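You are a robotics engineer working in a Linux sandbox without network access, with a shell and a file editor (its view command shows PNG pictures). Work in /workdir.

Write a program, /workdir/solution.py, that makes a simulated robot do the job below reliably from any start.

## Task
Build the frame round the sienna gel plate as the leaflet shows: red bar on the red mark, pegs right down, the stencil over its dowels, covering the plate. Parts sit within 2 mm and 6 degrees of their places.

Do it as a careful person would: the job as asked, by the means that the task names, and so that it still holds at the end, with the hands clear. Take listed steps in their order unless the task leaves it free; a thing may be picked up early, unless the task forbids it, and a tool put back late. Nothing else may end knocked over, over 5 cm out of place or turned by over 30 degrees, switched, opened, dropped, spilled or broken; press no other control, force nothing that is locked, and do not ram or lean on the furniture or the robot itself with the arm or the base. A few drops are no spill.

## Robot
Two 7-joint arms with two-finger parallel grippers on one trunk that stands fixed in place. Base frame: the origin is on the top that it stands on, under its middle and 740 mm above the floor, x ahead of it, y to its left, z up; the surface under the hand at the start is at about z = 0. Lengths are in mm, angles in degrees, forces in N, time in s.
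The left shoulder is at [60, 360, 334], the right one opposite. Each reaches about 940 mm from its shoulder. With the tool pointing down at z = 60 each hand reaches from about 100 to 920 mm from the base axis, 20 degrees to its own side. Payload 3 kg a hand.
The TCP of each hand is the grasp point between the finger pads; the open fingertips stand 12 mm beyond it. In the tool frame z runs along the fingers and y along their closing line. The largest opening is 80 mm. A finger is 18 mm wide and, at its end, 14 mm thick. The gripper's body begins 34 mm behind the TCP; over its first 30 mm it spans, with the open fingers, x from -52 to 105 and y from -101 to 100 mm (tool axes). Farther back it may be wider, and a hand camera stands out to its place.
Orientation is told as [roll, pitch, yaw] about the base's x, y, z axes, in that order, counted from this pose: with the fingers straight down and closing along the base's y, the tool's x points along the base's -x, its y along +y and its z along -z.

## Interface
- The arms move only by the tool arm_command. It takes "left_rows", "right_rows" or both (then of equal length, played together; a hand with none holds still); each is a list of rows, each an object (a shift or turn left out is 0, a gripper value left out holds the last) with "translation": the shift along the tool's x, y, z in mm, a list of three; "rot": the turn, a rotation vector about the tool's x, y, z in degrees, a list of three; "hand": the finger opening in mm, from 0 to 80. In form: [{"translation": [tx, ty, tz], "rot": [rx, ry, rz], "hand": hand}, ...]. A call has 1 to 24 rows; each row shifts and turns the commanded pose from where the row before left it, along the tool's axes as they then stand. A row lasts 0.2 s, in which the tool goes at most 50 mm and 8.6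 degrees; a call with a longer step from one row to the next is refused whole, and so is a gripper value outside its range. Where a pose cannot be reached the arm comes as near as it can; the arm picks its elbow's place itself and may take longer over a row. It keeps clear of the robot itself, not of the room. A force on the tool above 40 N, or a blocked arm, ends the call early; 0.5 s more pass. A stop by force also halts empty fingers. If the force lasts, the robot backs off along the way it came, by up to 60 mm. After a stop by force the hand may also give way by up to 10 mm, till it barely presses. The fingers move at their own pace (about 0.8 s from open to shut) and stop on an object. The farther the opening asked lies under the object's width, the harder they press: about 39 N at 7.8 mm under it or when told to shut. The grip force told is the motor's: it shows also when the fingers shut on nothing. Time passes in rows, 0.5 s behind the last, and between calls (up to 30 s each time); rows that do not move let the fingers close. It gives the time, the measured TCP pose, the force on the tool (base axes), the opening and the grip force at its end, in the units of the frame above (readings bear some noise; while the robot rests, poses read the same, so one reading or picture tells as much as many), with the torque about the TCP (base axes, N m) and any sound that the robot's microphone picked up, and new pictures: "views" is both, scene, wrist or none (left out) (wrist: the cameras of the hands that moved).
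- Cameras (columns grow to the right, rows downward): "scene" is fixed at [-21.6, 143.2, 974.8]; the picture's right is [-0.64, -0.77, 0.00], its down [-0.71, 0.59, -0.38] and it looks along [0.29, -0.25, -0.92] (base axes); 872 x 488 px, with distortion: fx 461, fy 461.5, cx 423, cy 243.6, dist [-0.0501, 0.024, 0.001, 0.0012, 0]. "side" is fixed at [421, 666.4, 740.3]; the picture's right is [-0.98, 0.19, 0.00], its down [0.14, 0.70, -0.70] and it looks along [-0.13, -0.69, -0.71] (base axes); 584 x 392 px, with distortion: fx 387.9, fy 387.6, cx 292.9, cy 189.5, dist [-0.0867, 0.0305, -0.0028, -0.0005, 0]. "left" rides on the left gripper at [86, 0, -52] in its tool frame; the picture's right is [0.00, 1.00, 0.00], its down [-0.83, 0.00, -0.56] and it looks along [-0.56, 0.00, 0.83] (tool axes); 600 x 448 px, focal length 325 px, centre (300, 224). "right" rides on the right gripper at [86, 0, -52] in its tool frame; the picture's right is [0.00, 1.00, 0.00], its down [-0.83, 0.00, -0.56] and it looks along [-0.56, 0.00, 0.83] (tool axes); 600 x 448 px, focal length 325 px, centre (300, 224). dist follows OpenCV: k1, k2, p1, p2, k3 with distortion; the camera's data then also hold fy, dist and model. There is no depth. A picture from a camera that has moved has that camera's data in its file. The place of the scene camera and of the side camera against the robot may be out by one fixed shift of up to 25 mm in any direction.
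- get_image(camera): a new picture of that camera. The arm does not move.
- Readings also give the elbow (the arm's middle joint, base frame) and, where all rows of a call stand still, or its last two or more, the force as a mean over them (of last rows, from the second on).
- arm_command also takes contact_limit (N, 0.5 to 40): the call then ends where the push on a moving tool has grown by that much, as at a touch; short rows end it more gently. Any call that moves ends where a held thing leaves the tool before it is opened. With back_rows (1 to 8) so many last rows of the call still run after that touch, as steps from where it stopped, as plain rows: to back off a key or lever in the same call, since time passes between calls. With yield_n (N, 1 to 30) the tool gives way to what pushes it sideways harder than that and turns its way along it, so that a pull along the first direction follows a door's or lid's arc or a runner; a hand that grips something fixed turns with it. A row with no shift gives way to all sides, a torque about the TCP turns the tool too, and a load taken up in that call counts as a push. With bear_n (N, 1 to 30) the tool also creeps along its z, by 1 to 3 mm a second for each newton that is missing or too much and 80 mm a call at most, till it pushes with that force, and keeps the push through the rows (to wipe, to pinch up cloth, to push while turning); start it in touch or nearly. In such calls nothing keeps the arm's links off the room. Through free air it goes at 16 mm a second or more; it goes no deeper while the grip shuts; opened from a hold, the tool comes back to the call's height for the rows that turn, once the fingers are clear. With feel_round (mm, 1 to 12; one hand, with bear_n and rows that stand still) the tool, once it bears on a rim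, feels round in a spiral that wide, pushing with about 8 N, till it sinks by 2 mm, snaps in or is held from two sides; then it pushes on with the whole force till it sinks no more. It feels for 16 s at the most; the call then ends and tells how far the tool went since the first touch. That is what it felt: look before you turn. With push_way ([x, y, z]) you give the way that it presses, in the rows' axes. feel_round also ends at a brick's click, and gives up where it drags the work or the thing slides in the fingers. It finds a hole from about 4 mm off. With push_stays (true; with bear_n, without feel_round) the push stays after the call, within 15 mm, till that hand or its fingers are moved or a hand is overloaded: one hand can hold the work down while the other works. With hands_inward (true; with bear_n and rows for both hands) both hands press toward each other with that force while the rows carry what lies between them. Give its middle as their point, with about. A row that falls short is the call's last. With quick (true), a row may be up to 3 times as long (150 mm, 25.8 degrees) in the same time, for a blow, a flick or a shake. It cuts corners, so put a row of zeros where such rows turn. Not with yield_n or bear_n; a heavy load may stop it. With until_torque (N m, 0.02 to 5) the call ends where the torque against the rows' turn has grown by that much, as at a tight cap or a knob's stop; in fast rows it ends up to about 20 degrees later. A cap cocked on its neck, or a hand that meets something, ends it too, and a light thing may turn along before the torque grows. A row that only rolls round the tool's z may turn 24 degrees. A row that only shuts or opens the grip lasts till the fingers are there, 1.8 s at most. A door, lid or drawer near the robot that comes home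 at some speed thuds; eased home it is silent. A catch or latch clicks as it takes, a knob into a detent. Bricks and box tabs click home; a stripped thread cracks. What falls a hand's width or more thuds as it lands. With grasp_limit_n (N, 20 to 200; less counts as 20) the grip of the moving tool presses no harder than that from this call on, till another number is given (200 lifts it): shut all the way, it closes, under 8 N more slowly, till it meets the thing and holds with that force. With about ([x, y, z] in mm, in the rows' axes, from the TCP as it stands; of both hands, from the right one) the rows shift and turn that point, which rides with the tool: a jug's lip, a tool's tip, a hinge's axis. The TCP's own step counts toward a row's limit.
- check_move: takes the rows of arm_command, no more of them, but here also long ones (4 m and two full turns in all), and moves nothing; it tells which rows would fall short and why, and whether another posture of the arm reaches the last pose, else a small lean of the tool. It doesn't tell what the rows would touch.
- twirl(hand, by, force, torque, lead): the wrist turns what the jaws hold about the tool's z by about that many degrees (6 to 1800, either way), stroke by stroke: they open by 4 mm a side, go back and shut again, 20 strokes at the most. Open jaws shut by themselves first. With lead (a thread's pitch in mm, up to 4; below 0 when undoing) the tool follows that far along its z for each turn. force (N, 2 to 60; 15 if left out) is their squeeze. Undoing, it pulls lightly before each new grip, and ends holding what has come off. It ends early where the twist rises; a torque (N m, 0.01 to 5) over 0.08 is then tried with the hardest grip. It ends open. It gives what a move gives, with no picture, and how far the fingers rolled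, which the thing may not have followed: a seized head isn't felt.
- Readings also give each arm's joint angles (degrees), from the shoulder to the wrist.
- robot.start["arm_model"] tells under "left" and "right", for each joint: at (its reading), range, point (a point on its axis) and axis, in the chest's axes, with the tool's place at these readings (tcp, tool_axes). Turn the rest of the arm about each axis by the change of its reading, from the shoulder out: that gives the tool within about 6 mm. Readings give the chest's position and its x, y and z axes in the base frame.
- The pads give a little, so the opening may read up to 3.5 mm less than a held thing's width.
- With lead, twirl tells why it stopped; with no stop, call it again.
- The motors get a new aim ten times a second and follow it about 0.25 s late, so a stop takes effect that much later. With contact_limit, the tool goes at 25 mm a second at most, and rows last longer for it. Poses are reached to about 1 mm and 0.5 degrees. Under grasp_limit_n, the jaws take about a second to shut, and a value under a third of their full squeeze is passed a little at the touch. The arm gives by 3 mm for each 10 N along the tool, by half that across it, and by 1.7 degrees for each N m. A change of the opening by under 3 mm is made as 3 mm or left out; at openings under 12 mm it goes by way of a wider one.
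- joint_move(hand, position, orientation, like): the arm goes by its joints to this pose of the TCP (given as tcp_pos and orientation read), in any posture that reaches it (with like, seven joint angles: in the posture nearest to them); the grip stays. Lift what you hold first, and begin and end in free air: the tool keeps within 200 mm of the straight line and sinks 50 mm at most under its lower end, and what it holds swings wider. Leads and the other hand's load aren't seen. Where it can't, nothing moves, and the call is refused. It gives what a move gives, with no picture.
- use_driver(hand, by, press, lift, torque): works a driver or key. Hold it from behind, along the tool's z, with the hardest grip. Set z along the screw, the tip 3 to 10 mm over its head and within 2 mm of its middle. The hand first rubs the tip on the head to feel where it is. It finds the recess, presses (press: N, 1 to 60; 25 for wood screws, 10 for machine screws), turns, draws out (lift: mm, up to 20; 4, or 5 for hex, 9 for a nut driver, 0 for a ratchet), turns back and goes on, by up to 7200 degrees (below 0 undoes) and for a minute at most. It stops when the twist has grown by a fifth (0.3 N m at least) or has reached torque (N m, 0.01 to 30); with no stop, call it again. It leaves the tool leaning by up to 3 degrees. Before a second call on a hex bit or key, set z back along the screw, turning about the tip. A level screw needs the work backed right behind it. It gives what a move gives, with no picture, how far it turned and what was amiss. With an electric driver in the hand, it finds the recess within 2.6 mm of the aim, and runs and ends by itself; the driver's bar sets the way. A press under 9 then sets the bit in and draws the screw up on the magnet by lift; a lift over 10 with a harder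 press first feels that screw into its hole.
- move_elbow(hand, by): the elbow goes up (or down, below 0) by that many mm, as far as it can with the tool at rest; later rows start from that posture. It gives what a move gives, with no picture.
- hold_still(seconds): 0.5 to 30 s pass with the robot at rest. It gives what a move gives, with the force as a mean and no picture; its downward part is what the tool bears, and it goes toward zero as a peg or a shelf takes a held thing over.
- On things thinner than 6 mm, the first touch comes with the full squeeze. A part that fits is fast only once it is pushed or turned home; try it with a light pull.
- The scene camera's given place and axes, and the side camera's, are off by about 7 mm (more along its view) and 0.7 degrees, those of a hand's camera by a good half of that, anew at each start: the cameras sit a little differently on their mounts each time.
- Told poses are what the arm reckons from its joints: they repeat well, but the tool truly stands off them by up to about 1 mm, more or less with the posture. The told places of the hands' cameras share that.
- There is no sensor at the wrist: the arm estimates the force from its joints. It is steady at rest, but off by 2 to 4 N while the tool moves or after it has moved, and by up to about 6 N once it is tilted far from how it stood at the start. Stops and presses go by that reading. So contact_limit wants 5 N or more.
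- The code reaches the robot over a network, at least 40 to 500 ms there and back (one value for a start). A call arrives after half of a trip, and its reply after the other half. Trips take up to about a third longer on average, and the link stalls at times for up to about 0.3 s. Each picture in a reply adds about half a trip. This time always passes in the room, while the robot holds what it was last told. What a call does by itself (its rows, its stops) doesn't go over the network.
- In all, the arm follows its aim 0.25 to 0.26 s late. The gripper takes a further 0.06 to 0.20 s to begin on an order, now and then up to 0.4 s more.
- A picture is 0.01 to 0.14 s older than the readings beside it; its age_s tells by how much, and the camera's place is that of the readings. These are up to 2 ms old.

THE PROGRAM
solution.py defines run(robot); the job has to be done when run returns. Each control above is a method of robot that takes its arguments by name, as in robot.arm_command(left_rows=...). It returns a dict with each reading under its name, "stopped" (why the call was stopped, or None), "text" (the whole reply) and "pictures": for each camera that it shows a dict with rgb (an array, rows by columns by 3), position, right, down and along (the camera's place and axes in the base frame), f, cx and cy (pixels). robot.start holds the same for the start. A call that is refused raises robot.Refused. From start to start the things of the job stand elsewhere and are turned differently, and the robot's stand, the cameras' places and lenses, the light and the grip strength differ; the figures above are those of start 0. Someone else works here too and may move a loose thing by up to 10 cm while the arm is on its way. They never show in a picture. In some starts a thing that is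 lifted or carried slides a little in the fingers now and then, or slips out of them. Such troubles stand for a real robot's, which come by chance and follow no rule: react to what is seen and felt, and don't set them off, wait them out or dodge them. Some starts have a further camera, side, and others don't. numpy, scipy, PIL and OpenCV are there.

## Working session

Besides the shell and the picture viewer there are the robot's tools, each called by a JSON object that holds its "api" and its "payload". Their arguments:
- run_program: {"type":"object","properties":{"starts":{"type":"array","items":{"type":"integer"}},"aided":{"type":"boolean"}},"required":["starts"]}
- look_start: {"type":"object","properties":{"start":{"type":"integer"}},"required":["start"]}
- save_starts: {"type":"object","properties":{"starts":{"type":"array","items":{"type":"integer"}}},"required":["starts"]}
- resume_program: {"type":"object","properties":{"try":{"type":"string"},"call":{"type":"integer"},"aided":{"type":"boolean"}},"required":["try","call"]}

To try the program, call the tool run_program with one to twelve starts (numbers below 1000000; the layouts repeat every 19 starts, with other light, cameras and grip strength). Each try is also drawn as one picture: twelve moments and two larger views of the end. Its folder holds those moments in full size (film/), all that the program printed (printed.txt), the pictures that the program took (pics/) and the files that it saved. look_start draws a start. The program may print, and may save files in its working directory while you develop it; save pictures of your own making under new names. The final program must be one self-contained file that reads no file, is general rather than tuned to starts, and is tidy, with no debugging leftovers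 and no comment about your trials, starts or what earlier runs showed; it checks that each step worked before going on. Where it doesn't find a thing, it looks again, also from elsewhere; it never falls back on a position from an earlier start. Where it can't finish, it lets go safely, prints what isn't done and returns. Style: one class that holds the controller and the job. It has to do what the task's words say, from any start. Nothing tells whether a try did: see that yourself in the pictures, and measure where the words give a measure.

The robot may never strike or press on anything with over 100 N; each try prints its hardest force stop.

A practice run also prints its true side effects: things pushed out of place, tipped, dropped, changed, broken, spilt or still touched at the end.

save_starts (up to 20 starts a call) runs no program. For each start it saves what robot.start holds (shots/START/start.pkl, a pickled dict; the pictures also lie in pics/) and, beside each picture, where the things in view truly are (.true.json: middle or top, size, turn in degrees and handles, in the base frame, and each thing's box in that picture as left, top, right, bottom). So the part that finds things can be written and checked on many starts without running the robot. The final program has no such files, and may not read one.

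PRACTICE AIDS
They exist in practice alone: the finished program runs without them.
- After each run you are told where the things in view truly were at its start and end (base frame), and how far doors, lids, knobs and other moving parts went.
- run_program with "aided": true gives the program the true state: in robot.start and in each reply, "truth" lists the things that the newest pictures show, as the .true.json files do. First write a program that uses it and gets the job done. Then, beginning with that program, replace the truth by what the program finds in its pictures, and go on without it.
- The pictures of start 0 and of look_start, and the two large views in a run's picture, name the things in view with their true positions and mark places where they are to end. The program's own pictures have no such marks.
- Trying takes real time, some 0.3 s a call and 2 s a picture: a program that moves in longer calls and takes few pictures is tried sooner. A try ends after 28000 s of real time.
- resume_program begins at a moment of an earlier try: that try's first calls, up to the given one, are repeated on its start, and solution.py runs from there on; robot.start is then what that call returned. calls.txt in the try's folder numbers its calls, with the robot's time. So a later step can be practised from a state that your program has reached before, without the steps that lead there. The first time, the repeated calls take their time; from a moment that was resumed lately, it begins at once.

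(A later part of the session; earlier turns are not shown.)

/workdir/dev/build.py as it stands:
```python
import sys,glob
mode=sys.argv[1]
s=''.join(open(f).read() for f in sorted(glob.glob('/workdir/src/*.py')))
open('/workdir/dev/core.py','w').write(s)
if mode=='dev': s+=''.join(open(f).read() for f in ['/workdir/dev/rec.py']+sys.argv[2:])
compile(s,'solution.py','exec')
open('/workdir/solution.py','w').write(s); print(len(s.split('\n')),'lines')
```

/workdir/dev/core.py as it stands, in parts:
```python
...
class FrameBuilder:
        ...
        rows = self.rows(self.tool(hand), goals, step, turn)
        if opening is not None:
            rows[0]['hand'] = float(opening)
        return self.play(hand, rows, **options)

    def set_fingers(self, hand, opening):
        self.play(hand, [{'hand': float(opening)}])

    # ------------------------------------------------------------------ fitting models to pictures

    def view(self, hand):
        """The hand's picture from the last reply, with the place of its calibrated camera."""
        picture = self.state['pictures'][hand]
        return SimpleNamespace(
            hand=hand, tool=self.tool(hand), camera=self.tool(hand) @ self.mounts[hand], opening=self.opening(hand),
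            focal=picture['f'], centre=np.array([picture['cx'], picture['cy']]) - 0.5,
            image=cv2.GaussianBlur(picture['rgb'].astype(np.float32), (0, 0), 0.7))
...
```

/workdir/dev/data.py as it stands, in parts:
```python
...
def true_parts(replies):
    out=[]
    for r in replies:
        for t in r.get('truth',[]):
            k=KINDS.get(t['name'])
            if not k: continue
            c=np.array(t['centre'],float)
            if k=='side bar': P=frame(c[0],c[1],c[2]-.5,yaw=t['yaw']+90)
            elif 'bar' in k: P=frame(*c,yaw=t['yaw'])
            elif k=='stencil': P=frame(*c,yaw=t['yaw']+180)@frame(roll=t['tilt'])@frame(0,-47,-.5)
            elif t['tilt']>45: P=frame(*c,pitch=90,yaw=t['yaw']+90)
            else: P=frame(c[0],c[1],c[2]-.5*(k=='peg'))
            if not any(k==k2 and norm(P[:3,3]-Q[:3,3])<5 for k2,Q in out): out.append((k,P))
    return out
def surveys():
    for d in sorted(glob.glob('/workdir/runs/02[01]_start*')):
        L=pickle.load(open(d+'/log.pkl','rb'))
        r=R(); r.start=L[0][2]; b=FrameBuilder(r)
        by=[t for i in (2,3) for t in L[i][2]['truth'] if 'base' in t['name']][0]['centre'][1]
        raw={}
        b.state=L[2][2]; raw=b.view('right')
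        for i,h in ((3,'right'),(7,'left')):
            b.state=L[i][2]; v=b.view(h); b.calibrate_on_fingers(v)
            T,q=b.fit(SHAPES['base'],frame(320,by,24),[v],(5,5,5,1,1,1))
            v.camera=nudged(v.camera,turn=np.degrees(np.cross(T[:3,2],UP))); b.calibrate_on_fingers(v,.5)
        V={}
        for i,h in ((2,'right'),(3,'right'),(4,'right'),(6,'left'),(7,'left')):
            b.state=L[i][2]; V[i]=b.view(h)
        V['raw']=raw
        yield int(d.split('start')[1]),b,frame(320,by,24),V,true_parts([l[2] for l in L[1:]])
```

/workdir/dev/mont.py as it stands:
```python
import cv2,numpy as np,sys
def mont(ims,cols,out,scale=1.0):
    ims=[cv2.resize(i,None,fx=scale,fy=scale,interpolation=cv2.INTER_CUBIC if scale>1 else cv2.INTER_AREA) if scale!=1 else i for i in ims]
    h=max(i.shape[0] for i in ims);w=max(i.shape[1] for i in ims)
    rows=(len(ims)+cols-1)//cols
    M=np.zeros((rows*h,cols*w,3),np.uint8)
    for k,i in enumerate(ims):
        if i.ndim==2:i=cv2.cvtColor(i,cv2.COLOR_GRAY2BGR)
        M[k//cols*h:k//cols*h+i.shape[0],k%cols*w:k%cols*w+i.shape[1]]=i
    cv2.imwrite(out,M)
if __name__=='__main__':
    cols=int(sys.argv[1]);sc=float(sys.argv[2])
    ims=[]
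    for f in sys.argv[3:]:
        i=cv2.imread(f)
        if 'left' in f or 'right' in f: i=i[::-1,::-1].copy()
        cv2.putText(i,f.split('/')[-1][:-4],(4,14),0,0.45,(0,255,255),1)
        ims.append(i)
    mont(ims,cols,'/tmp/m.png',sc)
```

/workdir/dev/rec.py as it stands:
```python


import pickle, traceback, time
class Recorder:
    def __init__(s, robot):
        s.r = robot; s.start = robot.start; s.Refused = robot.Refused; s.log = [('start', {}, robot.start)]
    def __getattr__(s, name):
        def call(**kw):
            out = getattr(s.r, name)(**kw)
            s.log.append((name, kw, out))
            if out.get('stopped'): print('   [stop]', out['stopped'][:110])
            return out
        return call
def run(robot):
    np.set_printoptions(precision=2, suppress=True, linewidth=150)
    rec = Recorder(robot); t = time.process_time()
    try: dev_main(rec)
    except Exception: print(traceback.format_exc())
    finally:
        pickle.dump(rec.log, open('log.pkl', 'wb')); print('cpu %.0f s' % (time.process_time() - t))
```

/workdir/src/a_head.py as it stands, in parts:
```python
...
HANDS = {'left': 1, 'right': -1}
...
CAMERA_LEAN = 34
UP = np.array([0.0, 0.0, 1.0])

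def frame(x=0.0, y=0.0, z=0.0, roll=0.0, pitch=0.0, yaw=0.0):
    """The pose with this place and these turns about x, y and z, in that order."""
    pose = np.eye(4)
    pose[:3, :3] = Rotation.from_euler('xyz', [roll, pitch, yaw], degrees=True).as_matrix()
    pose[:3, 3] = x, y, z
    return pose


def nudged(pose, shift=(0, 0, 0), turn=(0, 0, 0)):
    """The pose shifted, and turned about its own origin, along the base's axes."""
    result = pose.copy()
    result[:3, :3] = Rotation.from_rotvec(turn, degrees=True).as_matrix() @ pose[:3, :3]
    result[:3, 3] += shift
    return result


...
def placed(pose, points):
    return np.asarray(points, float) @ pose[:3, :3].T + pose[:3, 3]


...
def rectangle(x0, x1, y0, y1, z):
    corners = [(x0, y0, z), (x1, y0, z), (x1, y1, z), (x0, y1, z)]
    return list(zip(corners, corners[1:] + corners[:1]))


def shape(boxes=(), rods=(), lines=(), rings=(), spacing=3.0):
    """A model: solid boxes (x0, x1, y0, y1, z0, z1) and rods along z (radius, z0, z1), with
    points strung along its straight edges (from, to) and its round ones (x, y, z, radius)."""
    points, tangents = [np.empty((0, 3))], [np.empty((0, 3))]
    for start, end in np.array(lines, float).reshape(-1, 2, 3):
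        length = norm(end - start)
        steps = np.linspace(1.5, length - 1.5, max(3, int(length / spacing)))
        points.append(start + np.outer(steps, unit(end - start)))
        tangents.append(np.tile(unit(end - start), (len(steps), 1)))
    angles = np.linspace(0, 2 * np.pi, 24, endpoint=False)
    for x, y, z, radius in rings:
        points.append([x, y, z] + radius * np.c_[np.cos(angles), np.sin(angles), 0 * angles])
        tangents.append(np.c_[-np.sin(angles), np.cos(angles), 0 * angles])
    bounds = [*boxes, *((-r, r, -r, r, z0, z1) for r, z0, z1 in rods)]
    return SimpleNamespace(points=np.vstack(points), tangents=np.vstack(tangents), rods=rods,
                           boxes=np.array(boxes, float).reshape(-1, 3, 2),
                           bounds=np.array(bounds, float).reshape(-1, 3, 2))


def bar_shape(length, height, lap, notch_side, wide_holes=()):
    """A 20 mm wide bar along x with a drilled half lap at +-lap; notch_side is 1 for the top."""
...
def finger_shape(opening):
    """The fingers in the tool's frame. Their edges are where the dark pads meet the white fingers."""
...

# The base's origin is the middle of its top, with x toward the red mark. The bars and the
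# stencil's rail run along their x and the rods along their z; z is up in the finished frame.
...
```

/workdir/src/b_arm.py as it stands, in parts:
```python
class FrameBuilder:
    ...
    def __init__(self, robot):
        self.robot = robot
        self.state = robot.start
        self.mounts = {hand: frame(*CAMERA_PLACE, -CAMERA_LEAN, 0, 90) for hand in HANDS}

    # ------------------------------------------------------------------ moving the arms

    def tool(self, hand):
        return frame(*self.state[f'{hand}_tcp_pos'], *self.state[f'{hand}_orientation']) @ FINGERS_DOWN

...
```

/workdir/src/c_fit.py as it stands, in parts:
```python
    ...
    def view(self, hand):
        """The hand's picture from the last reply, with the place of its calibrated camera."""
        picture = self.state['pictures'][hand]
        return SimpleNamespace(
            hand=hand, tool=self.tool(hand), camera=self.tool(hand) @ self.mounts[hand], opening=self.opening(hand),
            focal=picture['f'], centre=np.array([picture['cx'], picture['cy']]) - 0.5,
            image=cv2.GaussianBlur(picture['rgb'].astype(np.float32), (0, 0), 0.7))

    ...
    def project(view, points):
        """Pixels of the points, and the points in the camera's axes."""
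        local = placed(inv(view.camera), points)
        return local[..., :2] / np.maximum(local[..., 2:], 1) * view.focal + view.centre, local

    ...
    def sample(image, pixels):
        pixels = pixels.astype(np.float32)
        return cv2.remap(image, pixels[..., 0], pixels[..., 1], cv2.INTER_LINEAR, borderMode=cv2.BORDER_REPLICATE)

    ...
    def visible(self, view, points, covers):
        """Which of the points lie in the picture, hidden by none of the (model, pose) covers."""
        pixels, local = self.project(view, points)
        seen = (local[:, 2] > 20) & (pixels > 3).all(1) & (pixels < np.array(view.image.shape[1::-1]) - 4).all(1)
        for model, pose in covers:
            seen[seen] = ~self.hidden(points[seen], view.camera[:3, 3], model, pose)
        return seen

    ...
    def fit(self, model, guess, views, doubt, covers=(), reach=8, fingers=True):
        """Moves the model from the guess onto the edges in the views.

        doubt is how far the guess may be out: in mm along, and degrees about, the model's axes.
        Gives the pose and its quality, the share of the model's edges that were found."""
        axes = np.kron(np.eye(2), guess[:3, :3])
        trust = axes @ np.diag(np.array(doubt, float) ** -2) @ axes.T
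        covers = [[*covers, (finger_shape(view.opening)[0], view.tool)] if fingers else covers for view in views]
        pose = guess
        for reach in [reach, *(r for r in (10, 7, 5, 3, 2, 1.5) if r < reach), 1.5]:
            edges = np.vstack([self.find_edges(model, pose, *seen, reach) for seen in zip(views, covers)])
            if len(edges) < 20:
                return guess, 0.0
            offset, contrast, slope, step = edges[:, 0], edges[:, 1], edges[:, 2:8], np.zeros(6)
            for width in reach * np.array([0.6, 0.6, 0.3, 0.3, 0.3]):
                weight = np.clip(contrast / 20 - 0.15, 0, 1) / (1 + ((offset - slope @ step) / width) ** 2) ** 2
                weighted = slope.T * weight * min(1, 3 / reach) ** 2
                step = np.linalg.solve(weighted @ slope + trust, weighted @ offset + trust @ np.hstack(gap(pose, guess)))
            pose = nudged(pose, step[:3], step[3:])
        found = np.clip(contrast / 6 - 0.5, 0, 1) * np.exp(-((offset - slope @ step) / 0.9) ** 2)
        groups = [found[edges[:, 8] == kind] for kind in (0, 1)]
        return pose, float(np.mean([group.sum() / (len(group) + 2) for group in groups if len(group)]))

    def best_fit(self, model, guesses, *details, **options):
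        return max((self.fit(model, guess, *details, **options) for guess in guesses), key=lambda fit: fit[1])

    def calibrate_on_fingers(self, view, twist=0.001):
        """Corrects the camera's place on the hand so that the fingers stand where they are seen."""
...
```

View /tmp/m.png

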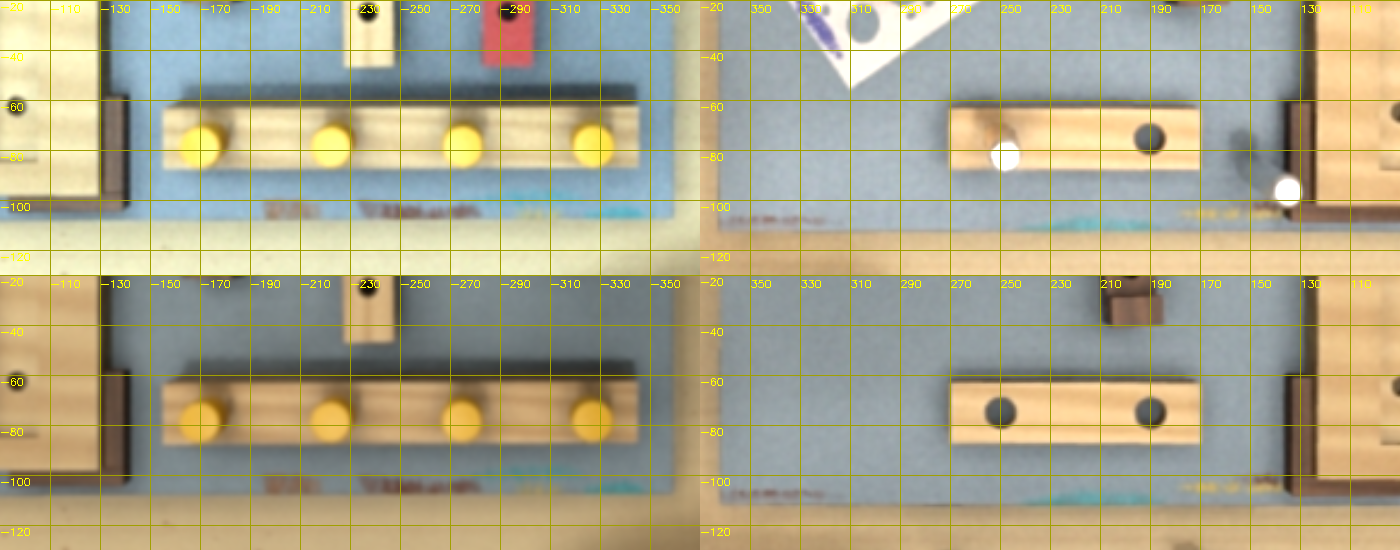

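```bash
cd /workdir
python - <<'E'
s=open('/workdir/src/a_head.py').read()
i=s.index("# The base's origin")
s=s[:i]+'''def kind(model, colour, stances, tips=0.0, width=0.0):
    """A kind of thing.

    colour: the ranges of log(red / green) and log(blue / green) against the base's wood, and of
    log brightness against the whole picture. stances: the ways that it can rest, each as the
    (length, width, height) of the coloured patch seen from above, with its poses about that patch.
    tips: how high above its middle the fingertips hold it. width: what they close on."""
    return SimpleNamespace(**vars(model), colour=np.reshape(colour, (3, 2)), stances=stances, tips=tips, width=width)


def bar_kind(colour, tips, length, height, *details):
    rolls = [frame(z=height / 2), frame(z=height / 2, roll=180), frame(z=10, roll=90), frame(z=10, roll=-90)]
    return kind(bar_shape(length, height, *details), colour, [((length, 20, height), rolls)], tips, 20)


# The base's origin is the middle of its top, with x toward the red mark. The bars and the
# stencil's rail run along their x and the rods along their z; z is up in the finished frame.
RED = (0.45, 1.4, 0.0, 0.5, -1.2, 0.4)
BASE = kind(
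    shape(boxes=[(-100, 100, -125, 125, -12, -3), (-40, 40, -65.5, 65.5, 0, 8), (-38, 38, -63.5, 63.5, 8, 15.5),
                 *((-100, 100, y0, y1, -3, 0) for y0, y1 in ((-125, -100.4), (-79.6, 79.6), (100.4, 125)))],
          lines=[*rectangle(-100, 100, -125, 125, 0), *rectangle(54, 74, -70, 70, 0),
                 *rectangle(-37.7, 37.7, -63.2, 63.2, 16),
                 *rectangle(-86.4, 86.4, 79.6, 100.4, 0), *rectangle(-86.4, 86.4, -100.4, -79.6, 0)],
          rings=[(x, y, -3, 4.1) for x in (-64, 64) for y in (-90, 90)]),
    RED, [((140, 20, 12), [frame(0, -64 * side, 12, yaw=90 * side) for side in (1, -1)])])
BOARD = shape([(-115, 185, -365, 365, -24, -12)])
FITTINGS = shape([(-88, -62, -345, -155, -12, 8), (-88, -62, 170, 270, -12, -4),
                  *((x, x + 50, y, y + 50, -12, -2) for x in (-110, 60) for y in (-137, 87))])
KINDS = {
    'side bar': bar_kind((0.0, 0.15, 0.04, 0.25, -1.4, 0.05), 2.2, 172, 19, 64, 1),
    'red bar': bar_kind(RED, 0.7, 224, 16, 90, -1, (-40, 40)),
    'pale bar': bar_kind((-0.02, 0.1, -0.14, 0.02, -0.2, 0.9), 0.7, 224, 16, 90, -1),
    'stencil': kind(
        shape(boxes=[(-66, 66, -11, 11, -6, 6), (-66, 66, 11, 105, -6, -5.5)],
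              lines=[*rectangle(-66, 66, -11, 11, 6), *rectangle(-66, 66, -11, 11, -5.5),
                     *rectangle(-66, 66, 11, 105, -5.5)[1:]],
              rings=[(x, 0, z, 6.5) for x in (-40, 40) for z in (-6, 6)]),
        (-0.22, -0.05, 0.15, 0.38, -2.5, -0.4),
        [((132, 22, 12), [frame(z=z, roll=roll, yaw=yaw) for z, roll in ((6, 0), (10, 16)) for yaw in (0, 180)])],
        -2.8, 22),
    'peg': kind(
        shape(rods=[(8, 5.5, 17), (4, -17.5, 5.5)], rings=[(0, 0, 17.2, 7.7), (0, 0, 5.5, 8), (0, 0, -17.3, 3.7)]),
        (-0.02, 0.28, -2.5, -0.28, -1.2, 0.9),
        [((14, 14, 35), [frame(z=17.5)]),
         ((14, 14, 13), [frame(z=17.5, roll=180),
                         *(frame(yaw=yaw) @ frame(-11.3, 0, 7, pitch=82) for yaw in range(0, 360, 30))])],
        7.5, 16),
    'dowel': kind(
        shape(rods=[(6, -16.5, 16.5)], rings=[(0, 0, s * z, r) for s in (1, -1) for z, r in ((18, 4.5), (16.5, 6))]),
        (-0.23, -0.08, 0.16, 0.45, 0.2, 2.0),
        [((9, 9, 36), [frame(z=18)]), ((34, 9, 10), [frame(z=6, pitch=90)])],
        1.2, 12),
}
'''
s=s.replace("rings=(), spacing=3.0):","rings=(), spacing=3.0):")
open('/workdir/src/a_head.py','w').write(s)
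E
cat > src/d_find.py <<'E'

    # ------------------------------------------------------------------ finding things

    def likeness(self, view, model):
        """For each pixel, from 0 to 1, how well it has the model's colour."""
        red, green, blue = np.log(view.image + 4).transpose(2, 0, 1)
        light = (red + green + blue) / 3
        cast = self.casts[view.hand]
        tint = np.dstack([red - green - cast[0], blue - green - cast[1], light - np.median(light)])
        excess = (tint - np.clip(tint, *model.colour.T)) / [0.05, 0.06, 0.15]
        return np.exp(-(excess ** 2).sum(2)).astype(np.float32)

    def patches(self, view, model, length, width, height):
        """The likeliest poses of a level patch of the model's colour and this size, at this height."""
        layers = np.dstack([self.likeness(view, model), np.log(view.image + 8)])
        cell, eye, along = (2.0 if length > 50 else 1.0), view.camera[:3, 3], view.camera[:3, 2]
        middle = eye + along * (height - eye[2]) / along[2]
        count = int(2.2 * norm(middle - eye) / cell)
        lens = np.array([[view.focal, 0, view.centre[0]], [0, view.focal, view.centre[1]], [0, 0, 1]])
        rim, found = 2 * int(3 / cell + 0.5), []
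        size = np.array([length, width]) / cell // 2 * 2 + 1
        inner, outer = tuple(size.astype(int)), tuple(size.astype(int) + rim)
        for yaw in np.arange(0, 180, 400 / length) if length > width else [0]:
            plane = frame(*middle, yaw=yaw) @ frame(-count * cell / 2, -count * cell / 2)
            mapping = lens @ (inv(view.camera) @ plane)[:3, [0, 1, 3]] @ np.diag([cell, cell, 1])
            flat = cv2.warpPerspective(layers, mapping, (count, count), flags=cv2.WARP_INVERSE_MAP | cv2.INTER_LINEAR,
                                       borderMode=cv2.BORDER_REPLICATE)
            inside, around = cv2.blur(flat[..., 0], inner), cv2.blur(flat[..., 0], outer)
            standing_out = (inside - around) / (1 - np.prod(inner) / np.prod(outer))
            across_x, across_y = (cv2.transform(np.abs(cv2.Sobel(flat, -1, *way)), np.array([[0, 1, 1, 1]]))
                                  for way in ((1, 0), (0, 1)))
            edge = cv2.blur((across_y - across_x) / (across_y + across_x + 0.6), (inner[0], 1))
            sides = np.roll(edge, inner[1] // 2, 0) + np.roll(edge, -(inner[1] // 2), 0)
            score = inside * (standing_out + sides / 2)
            peaks = np.argwhere((score == cv2.dilate(score, np.ones((9, 9)))) & (score > 0.12))
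            found += [(score[row, column], plane @ frame(column * cell, row * cell)) for row, column in peaks]
        best = []
        for _, pose in sorted(found, key=lambda peak: -peak[0]):
            apart = all(norm(pose[:2, 3] - other[:2, 3]) > max(10, length / 5) for other in best)
            if apart and len(best) < 8 and self.visible(view, pose[None, :3, 3], [self.fingers(view)])[0]:
                best.append(pose)
        return best

    @staticmethod
    def fingers(view):
        return finger_shape(view.opening)[0], view.tool

    @staticmethod
    def relief(things, margin=0):
        """A map of the heights of these (model, pose) things, each widened by margin mm."""
        heights = np.zeros((1800 // CELL, 900 // CELL), np.float32)
        solids = [placed(pose, list(product(*box))) for model, pose in things for box in model.bounds]
        for corners in sorted(solids, key=lambda corners: corners[:, 2].max()):
            outline = cv2.convexHull(np.round((corners[:, :2] + [0, 900]) / CELL).astype(np.int32))
            cv2.fillConvexPoly(heights, outline, float(corners[:, 2].max()))
        return cv2.dilate(heights, np.ones((2 * margin // CELL + 1,) * 2))

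    @staticmethod
    def height_at(heights, points):
        cells = np.round((points[..., :2] + [0, 900]) / CELL).astype(int)
        return heights[np.clip(cells[..., 1], 0, len(heights) - 1), np.clip(cells[..., 0], 0, heights.shape[1] - 1)]

    def fixed_things(self):
        """The board, the base and what has been built on it, as (model, pose)."""
        built = [(KINDS[slot.kind], self.base @ slot.pose) for slot in self.slots if slot.done]
        return [(BOARD, self.base), (FITTINGS, self.base), (BASE, self.base), *built]

    def rests(self, view, patch, height, floors):
        """The patch slid along its line of sight to each level where a thing of this height can stand."""
        eye, found = view.camera[:3, 3], []
        ray = (patch[:3, 3] - eye) / (patch[2, 3] - eye[2])
        for floor in np.unique(np.round(floors)):
            spot = eye + ray * (floor + height - eye[2])
            under = spot + np.array(list(product((-3, 3), (-3, 3), (0,))))
            if any((np.abs(self.height_at(heights, under) - floor) < 1).any() for heights in floors):
                found.append(nudged(patch, spot - height * UP - patch[:3, 3]))
        return found

    def find(self, view, name):
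        """All parts of this kind that the view may show, the surest first."""
        model, fixed = KINDS[name], self.fixed_things()
        floors = [self.relief(fixed[:1]), self.relief(fixed)]
        likeness, found = self.likeness(view, model), []
        for size, stances in model.stances:
            for patch in self.patches(view, model, *size[:2], size[2] + 12):
                guesses = [rest @ stance for rest in self.rests(view, patch, size[2], floors) for stance in stances]
                pose, quality = self.best_fit(model, guesses, [view], self.loose_doubt(model), fixed[3:], reach=5)
                found.append(SimpleNamespace(kind=name, pose=pose, quality=quality, patch=patch))
        return sorted(found, key=lambda part: -part.quality)

    @staticmethod
    def loose_doubt(model):
        return (1.5, 1.5, 1.5, 3, 3, 1) if model.rods else (4, 3, 2, 2, 2, 3)
E
python - <<'E'
import re
p='/workdir/src/a_head.py'; s=open(p).read()
s=s.replace("UP = np.array","CELL = 2\nUP = np.array"); 
s+='''# The parts and their places on the base, in the leaflet's order.
LEAFLET = [
    *(('side bar', frame(0, y, 6.5)) for y in (-90, 90)),
    ('red bar', frame(64, 0, 8, yaw=90)),
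    ('pale bar', frame(-64, 0, 8, yaw=90)),
    *(('peg', frame(x, y, 10.5)) for x, y in ((64, 90), (-64, -90), (-64, 90), (64, -90))),
    *(('dowel', frame(64, y, 18)) for y in (-40, 40)),
    ('stencil', frame(64, 0, 22, yaw=90)),
]
'''
open(p,'w').write(s)
p='/workdir/src/b_arm.py'; s=open(p).read()
s=s.replace("for hand in HANDS}\n","for hand in HANDS}\n        self.casts = {hand: (0.18, -0.31) for hand in HANDS}\n        self.base = None\n        self.slots = [SimpleNamespace(kind=name, pose=pose, done=False) for name, pose in LEAFLET]\n        self.parts = []\n",1)
open(p,'w').write(s)
p='/workdir/src/c_fit.py'; s=open(p).read()
s=s.replace("(finger_shape(view.opening)[0], view.tool)]","self.fingers(view)]").replace("for guess in guesses), key=lambda fit: fit[1])","for guess in guesses),\n                   key=lambda fit: fit[1], default=(None, 0.0))")
open(p,'w').write(s)
p='/workdir/dev/data.py'; s=open(p).read()
s=s.replace("KINDS=","NAMES=").replace("KINDS.get","NAMES.get").replace("SHAPES['base']","BASE")
s=s.replace("b.calibrate_on_fingers(v,.5)\n","""b.calibrate_on_fingers(v,.5)
            c=np.log(np.median(b.sample(v.image,b.project(v,placed(T,list(product([-90,-75,90],range(-70,71,10),[0]))))[0][None])[0],0)+4); b.casts[h]=(c[0]-c[1],c[2]-c[1])
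""").replace("V['raw']=raw","V['raw']=raw; b.base=frame(320,by,24)")
open(p,'w').write(s)
E
python dev/build.py dev && cat > dev/t_find.py <<'E'
from data import *
import time
from collections import defaultdict
np.set_printoptions(precision=1,suppress=True)
T=defaultdict(list); F=defaultdict(list); tm=defaultdict(float); n=0
for s,b,B,V,parts in surveys():
    if n>=int(sys.argv[1]): break
    n+=1
    for k in KINDS:
        got=defaultdict(float)
        for i in (3,4,6):
            t=time.process_time(); res=b.find(V[i],k); tm[k]+=time.process_time()-t
            for p in res:
                if p.pose is None: continue
                m=[j for j,(k2,P) in enumerate(parts) if k2==k and norm(P[:3,3]-p.pose[:3,3])<6 and (abs(P[:3,2]@p.pose[:3,2]) if k=='dowel' else P[:3,2]@p.pose[:3,2])>.97]
                if m: got[m[0]]=max(got[m[0]],p.quality)
                else: F[k].append((round(p.quality,2),s,i,tuple(int(x) for x in p.pose[:3,3]-[0,B[1,3],0]),round(float(p.pose[2,2]),1)))
        T[k]+=[(round(got[j],2),s) for j,(k2,P) in enumerate(parts) if k2==k]
for k in KINDS:
    print(k,'%.2fs/view'%(tm[k]/n/3),'true',sorted(T[k])[:6],'med',np.median([t[0] for t in T[k]])); print('    false',sorted(F[k])[::-1][:6])
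E
cd dev && time python t_find.py 4
```

```text
468 lines
side bar 0.94s/view true [(0.86, 19), (0.87, 19), (0.87, 22), (0.87, 22), (0.89, 20), (0.89, 21)] med 0.88
    false [(0.58, 20, 4, (402, -375, 9), 0.2), (0.57, 22, 4, (310, -373, 9), 0.2), (0.55, 22, 4, (396, -374, 9), 0.2), (0.49, 19, 4, (301, -374, 10), 0.2), (0.43, 22, 3, (384, -163, 20), 0.0), (0.43, 21, 4, (465, -384, 9), 0.1)]
red bar 0.66s/view true [(0.91, 19), (0.92, 22), (0.94, 20), (0.96, 21)] med 0.9299999999999999
    false [(0.68, 19, 4, (455, -293, 21), -0.0), (0.51, 19, 3, (380, -6, 35), -0.2), (0.47, 20, 3, (382, -4, 22), 0.2), (0.46, 22, 3, (379, 0, 37), 0.2), (0.45, 21, 3, (380, -2, 36), 0.2), (0.29, 21, 4, (456, -352, 21), -0.0)]
pale bar 1.20s/view true [(0.87, 19), (0.89, 22), (0.94, 20), (0.95, 21)] med 0.915
    false [(0.6, 19, 4, (475, -234, 21), -0.1), (0.57, 22, 4, (481, -232, 19), 1.0), (0.56, 21, 4, (468, -234, 22), -0.1), (0.54, 20, 4, (487, -233, 19), 1.0), (0.51, 20, 4, (431, -234, 19), 1.0), (0.49, 19, 6, (403, 24, 33), 1.0)]
stencil 0.67s/view true [(0.78, 20), (0.8, 21), (0.8, 22), (0.82, 19)] med 0.8
    false [(0.46, 22, 4, (501, -153, 18), 1.0), (0.45, 20, 4, (220, -300, 16), 1.0), (0.39, 21, 3, (265, -227, 21), 1.0), (0.38, 19, 4, (374, -193, 20), 1.0), (0.38, 19, 4, (329, -244, 18), 1.0), (0.37, 19, 3, (350, 244, 18), 1.0)]
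peg 0.56s/view true [(0.0, 19), (0.0, 21), (0.0, 22), (0.5, 21), (0.52, 20), (0.52, 22)] med 0.57
    false [(0.63, 21, 3, (237, -243, 30), -1.0), (0.63, 20, 3, (238, -242, 30), -1.0), (0.61, 20, 4, (239, -275, 29), -1.0), (0.6, 21, 3, (237, -189, 29), -1.0), (0.6, 19, 3, (238, -190, 30), -1.0), (0.59, 22, 3, (235, -189, 29), -1.0)]
dowel 0.55s/view true [(0.0, 19), (0.35, 21), (0.45, 20), (0.53, 22), (0.68, 19), (0.68, 20)] med 0.605
    false [(0.71, 22, 6, (201, 139, 18), 1.0), (0.68, 20, 6, (358, 293, 30), 1.0), (0.68, 19, 6, (319, 288, 30), 1.0), (0.61, 20, 6, (272, 313, 17), -0.0), (0.59, 21, 6, (246, 191, 38), 1.0), (0.57, 21, 3, (415, 214, 17), -0.0)]
real	0m57.344s
user	0m59.525s
sys	0m1.651s
```

```bash
cd /workdir; cd dev && python - <<'E'
from data import *
from mont import mont
ims=[]
def crop(b,v,P,r,tag):
    c=b.project(v,P[None,:3,3])[0][0]
    if not(5<c[0]<595 and 5<c[1]<443): return
    im=cv2.getRectSubPix(np.clip(v.image,0,255).astype(np.uint8),(2*r,2*r),tuple(c))[::-1,::-1,::-1]
    im=cv2.resize(im,(150,150),interpolation=cv2.INTER_CUBIC); cv2.putText(im,tag,(2,10),0,.35,(0,255,255)); ims.append(im)
for s,b,B,V,parts in surveys():
    for k,P in parts:
        if k=='dowel':
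            crop(b,V[6],P,30,f'{s} L')
            if s%2: crop(b,V[7],P,30,f'{s} C')
L=pickle.load(open('/workdir/runs/017_start0/log.pkl','rb'))
for i,(n,k,r) in enumerate(L):
    if 'right' in r.get('pictures',{}) and 70<i<108:
        b.state=r; v=b.view('right')
        for k,P in true_parts([r]):
            if k=='dowel': crop(b,v,P,60,f'c{i}')
mont(ims,12,'/tmp/m.png')
E
```

```text
(no output)
```

View /tmp/m.png

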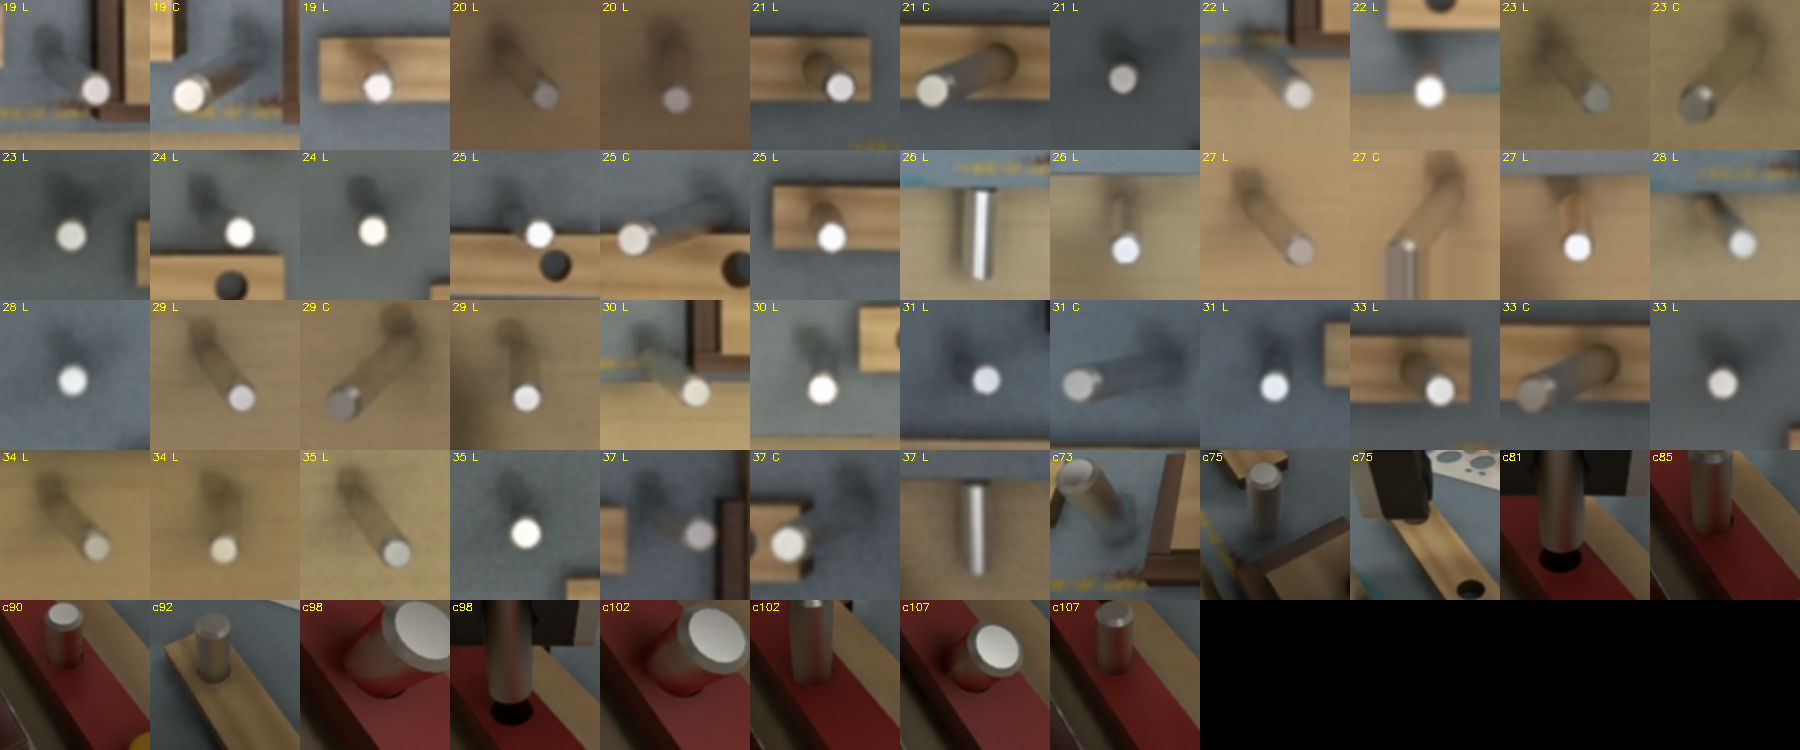

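```bash
cd /workdir && python - <<'E'
p='/workdir/src/a_head.py'; s=open(p).read()
s=s.replace('''    bounds = [*boxes, *((-r, r, -r, r, z0, z1) for r, z0, z1 in rods)]
    return SimpleNamespace(points=np.vstack(points), tangents=np.vstack(tangents), rods=rods,
                           boxes=np.array(boxes, float).reshape(-1, 3, 2),
                           bounds=np.array(bounds, float).reshape(-1, 3, 2))
''','''    boxes = np.array(boxes, float).reshape(-1, 3, 2)
    solids = [np.array(list(product(*box))) for box in boxes]
    solids += [np.array([(r * np.cos(a), r * np.sin(a), z) for a in angles for z in ends]) for r, *ends in rods]
    return SimpleNamespace(points=np.vstack(points), tangents=np.vstack(tangents), boxes=boxes, rods=rods, solids=solids)
''')
s=s.replace("log brightness against the whole picture.","log(blue) against the surroundings.")
s=s.replace("RED = (0.45, 1.4, 0.0, 0.5, -1.2, 0.4)","RED = (0.45, 1.4, 0.0, 0.5, -2, 0.3)")
s=s.replace("(0.0, 0.15, 0.04, 0.25, -1.4, 0.05)","(0.0, 0.15, 0.04, 0.25, -2, -0.1)").replace("(-0.02, 0.1, -0.14, 0.02, -0.2, 0.9)","(-0.02, 0.1, -0.14, 0.02, -0.4, 0.7)")
s=s.replace("(-0.22, -0.05, 0.15, 0.38, -2.5, -0.4)","(-0.22, -0.05, 0.15, 0.38, -3, -0.3)").replace("(-0.02, 0.28, -2.5, -0.28, -1.2, 0.9)","(-0.02, 0.3, -2.5, -0.28, -3, 0.3)").replace("(-0.23, -0.08, 0.16, 0.45, 0.2, 2.0)","(-0.23, -0.08, 0.16, 0.45, 0.27, 3)")
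s=s.replace("((34, 9, 10), [frame(z=6, pitch=90)])","((33, 5, 11), [frame(z=6, pitch=90)])")
open(p,'w').write(s)
p='/workdir/src/d_find.py'; s=open(p).read()
s=s.replace('''        light = (red + green + blue) / 3
''','''        around = np.log(cv2.medianBlur(view.image[..., 2].astype(np.uint8), 61) + 4.0)
''').replace("light - np.median(light)","blue - around").replace("[0.05, 0.06, 0.15]","[0.05, 0.06, 0.12]")
s=s.replace("[placed(pose, list(product(*box))) for model, pose in things for box in model.bounds]","[placed(pose, corners) for model, pose in things for corners in model.solids]")
s=s.replace('''        for _, pose in sorted(found, key=lambda peak: -peak[0]):
            apart = all(norm(pose[:2, 3] - other[:2, 3]) > max(10, length / 5) for other in best)
            if apart and len(best) < 8 and self.visible(view, pose[None, :3, 3], [self.fingers(view)])[0]:
                best.append(pose)
''','''        for score, pose in sorted(found, key=lambda peak: -peak[0]):
            apart = all(norm(pose[:2, 3] - other[:2, 3]) > max(10, length / 5) for _, other in best)
            if apart and len(best) < 8 and self.visible(view, pose[None, :3, 3], [self.fingers(view)])[0]:
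                best.append((score, pose))
''')
i=s.index("    def find(self"); j=s.index("    @staticmethod\n    def loose_doubt")
s=s[:i]+'''    def overlap(self, view, model, pose, likeness):
        """How well the model's silhouette matches the blot of its colour, from 0 to 1."""
        mask = np.zeros(likeness.shape, np.uint8)
        for corners in model.solids:
            pixels = np.round(self.project(view, placed(pose, corners))[0] * 8).astype(np.int32)
            cv2.fillConvexPoly(mask, cv2.convexHull(pixels), 1, shift=3)
        return (likeness * mask).sum() / (np.maximum(mask, likeness * cv2.dilate(mask, np.ones((15, 15)))).sum() + 1)

    def find(self, view, name):
        """All parts of this kind that the view may show, the surest first."""
        model, fixed = KINDS[name], self.fixed_things()
        floors = [self.relief(fixed[:1]), self.relief([fixed[0], *fixed[2:]])]
        likeness, found = self.likeness(view, model), []
        for size, stances in model.stances:
            for score, patch in self.patches(view, model, *size[:2], size[2] + 12):
                for guess in [rest @ stance for rest in self.rests(view, patch, size[2], floors) for stance in stances]:
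                    pose, quality = self.fit(model, guess, [view], self.loose_doubt(model), fixed[3:], reach=4)
                    found.append(SimpleNamespace(kind=name, pose=pose, quality=quality, score=score, iou=self.overlap(view, model, pose, likeness)))
        return sorted(found, key=lambda part: -part.quality)

'''+s[j:]
open(p,'w').write(s)
E
python dev/build.py dev && cat > dev/t_find2.py <<'E'
from data import *
from collections import defaultdict
res=[]
for s,b,B,V,parts in surveys():
    for k,i in (('peg',4),('peg',3),('dowel',6),('dowel',7),('dowel',4)):
        found=b.find(V[i],k)
        for p in found:
            m=[j for j,(k2,P) in enumerate(parts) if k2==k and norm(P[:3,3]-p.pose[:3,3])<4 and (abs(P[:3,2]@p.pose[:3,2]) if k=='dowel' else P[:3,2]@p.pose[:3,2])>.97]
            near=[j for j,(k2,P) in enumerate(parts) if k2==k and norm(P[:3,3]-p.pose[:3,3])<40]
            res.append((k,s,i,m[0] if m else -1,near[0] if near else -1,round(p.quality,2),round(float(p.score),2),round(float(p.iou),2),tuple(int(x) for x in p.pose[:3,3]-[0,B[1,3],0]),round(float(p.pose[2,2]),1)))
pickle.dump(res,open('/tmp/res.pkl','wb'))
E
cd dev && time python t_find2.py && python - <<'E'
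import pickle,numpy as np
R=pickle.load(open('/tmp/res.pkl','rb'))
for k,i in (('peg',4),('peg',3),('dowel',6),('dowel',7),('dowel',4)):
    A=[r for r in R if r[0]==k and r[2]==i]
    T=[r for r in A if r[3]>=0]; N=[r for r in A if r[3]<0 and r[4]>=0]; F=[r for r in A if r[4]<0]
    print(k,i,'true',len(set((r[1],r[3]) for r in T)))
    for tag,X in (('T',T),('near',N),('far',F)):
        if X: a=np.array([r[5:8] for r in X]); print('  ',tag,len(X),'q/score/iou min',a.min(0),'med',np.median(a,0),'max',a.max(0))
    if k=='dowel':
        print('   worst T',[r[1:2]+r[5:] for r in sorted(T,key=lambda r:r[6])[:4]]); print('   best F',[r[1:2]+r[5:] for r in sorted(F+N,key=lambda r:-r[6])[:7]])
E
```

```text
476 lines
peg 4 true 68
   T 68 q/score/iou min [0.43 0.78 0.78] med [0.54 0.94 0.83] max [0.72 1.09 0.89]
   near 913 q/score/iou min [0.07 0.13 0.14] med [0.33 0.87 0.52] max [0.75 1.01 0.87]
   far 923 q/score/iou min [0.03 0.12 0.11] med [0.18 0.21 0.24] max [0.45 0.45 0.52]
peg 3 true 21
   T 21 q/score/iou min [0.43 0.25 0.71] med [0.53 0.78 0.74] max [0.58 0.83 0.77]
   near 528 q/score/iou min [0.14 0.14 0.07] med [0.29  0.615 0.51 ] max [0.67 0.82 0.9 ]
   far 253 q/score/iou min [0.1  0.12 0.06] med [0.22 0.14 0.18] max [0.48 0.18 0.38]
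dowel 6 true 34
   T 34 q/score/iou min [0.3  0.75 0.18] med [0.55 1.05 0.34] max [0.83 1.58 0.57]
   near 2 q/score/iou min [0.59 1.04 0.26] med [0.65  1.045 0.27 ] max [0.71 1.05 0.28]
   far 277 q/score/iou min [0.07 0.47 0.13] med [0.33 0.92 0.34] max [0.57 1.37 0.67]
   worst T [(27, 0.81, 0.75, 0.18, (157, 133, 17), 1.0), (23, 0.74, 0.78, 0.2, (170, 139, 17), 1.0), (35, 0.83, 0.83, 0.2, (153, 163, 17), 1.0), (20, 0.68, 0.84, 0.22, (168, 143, 17), 1.0)]
   best F [(30, 0.35, 1.37, 0.25, (326, 60, 17), -0.0), (30, 0.35, 1.37, 0.24, (326, 68, 29), -0.0), (22, 0.33, 1.31, 0.26, (326, 58, 16), 0.0), (22, 0.33, 1.31, 0.24, (326, 65, 30), -0.0), (22, 0.41, 1.3, 0.25, (342, 65, 29), -0.0), (22, 0.37, 1.3, 0.26, (343, 58, 16), 0.0), (23, 0.32, 1.26, 0.25, (317, 66, 30), 0.0)]
dowel 7 true 14
   T 14 q/score/iou min [0.58 0.5  0.13] med [0.685 0.97  0.205] max [0.77 1.3  0.3 ]
   near 2 q/score/iou min [0.58 0.9  0.17] med [0.635 1.005 0.2  ] max [0.69 1.11 0.23]
   far 300 q/score/iou min [0.04 0.21 0.1 ] med [0.18 0.6  0.24] max [0.57 1.06 0.61]
   worst T [(29, 0.77, 0.5, 0.13, (171, 165, 18), 1.0), (33, 0.63, 0.61, 0.17, (245, 188, 30), 1.0), (34, 0.72, 0.62, 0.16, (176, 148, 17), 1.0), (20, 0.71, 0.85, 0.2, (168, 142, 18), 1.0)]
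   best F [(22, 0.69, 1.11, 0.23, (201, 151, 18), 1.0), (24, 0.46, 1.06, 0.38, (524, 145, 6), -0.0), (26, 0.14, 1.04, 0.19, (351, 198, 30), 1.0), (37, 0.14, 1.02, 0.19, (352, 198, 30), 1.0), (24, 0.5, 1.0, 0.39, (524, 134, 6), -0.0), (25, 0.38, 1.0, 0.39, (525, 129, 7), -0.0), (35, 0.24, 0.97, 0.21, (420, 209, 30), 1.0)]
dowel 4 true 0
   far 312 q/score/iou min [0.06 0.32 0.08] med [0.255 0.65  0.23 ] max [0.52 1.31 0.54]
   worst T []
   best F [(33, 0.52, 1.31, 0.23, (321, -67, 28), -0.0), (33, 0.37, 1.31, 0.24, (322, -58, 16), -0.0), (26, 0.34, 1.26, 0.25, (322, -59, 17), 0.0), (26, 0.31, 1.26, 0.24, (321, -66, 29), -0.0), (23, 0.31, 1.17, 0.24, (317, -58, 17), 0.0), (23, 0.31, 1.17, 0.22, (317, -67, 29), 0.0), (37, 0.38, 1.12, 0.21, (321, -67, 29), 0.0)]
real	1m4.884s
user	1m4.380s
sys	0m3.520s
```

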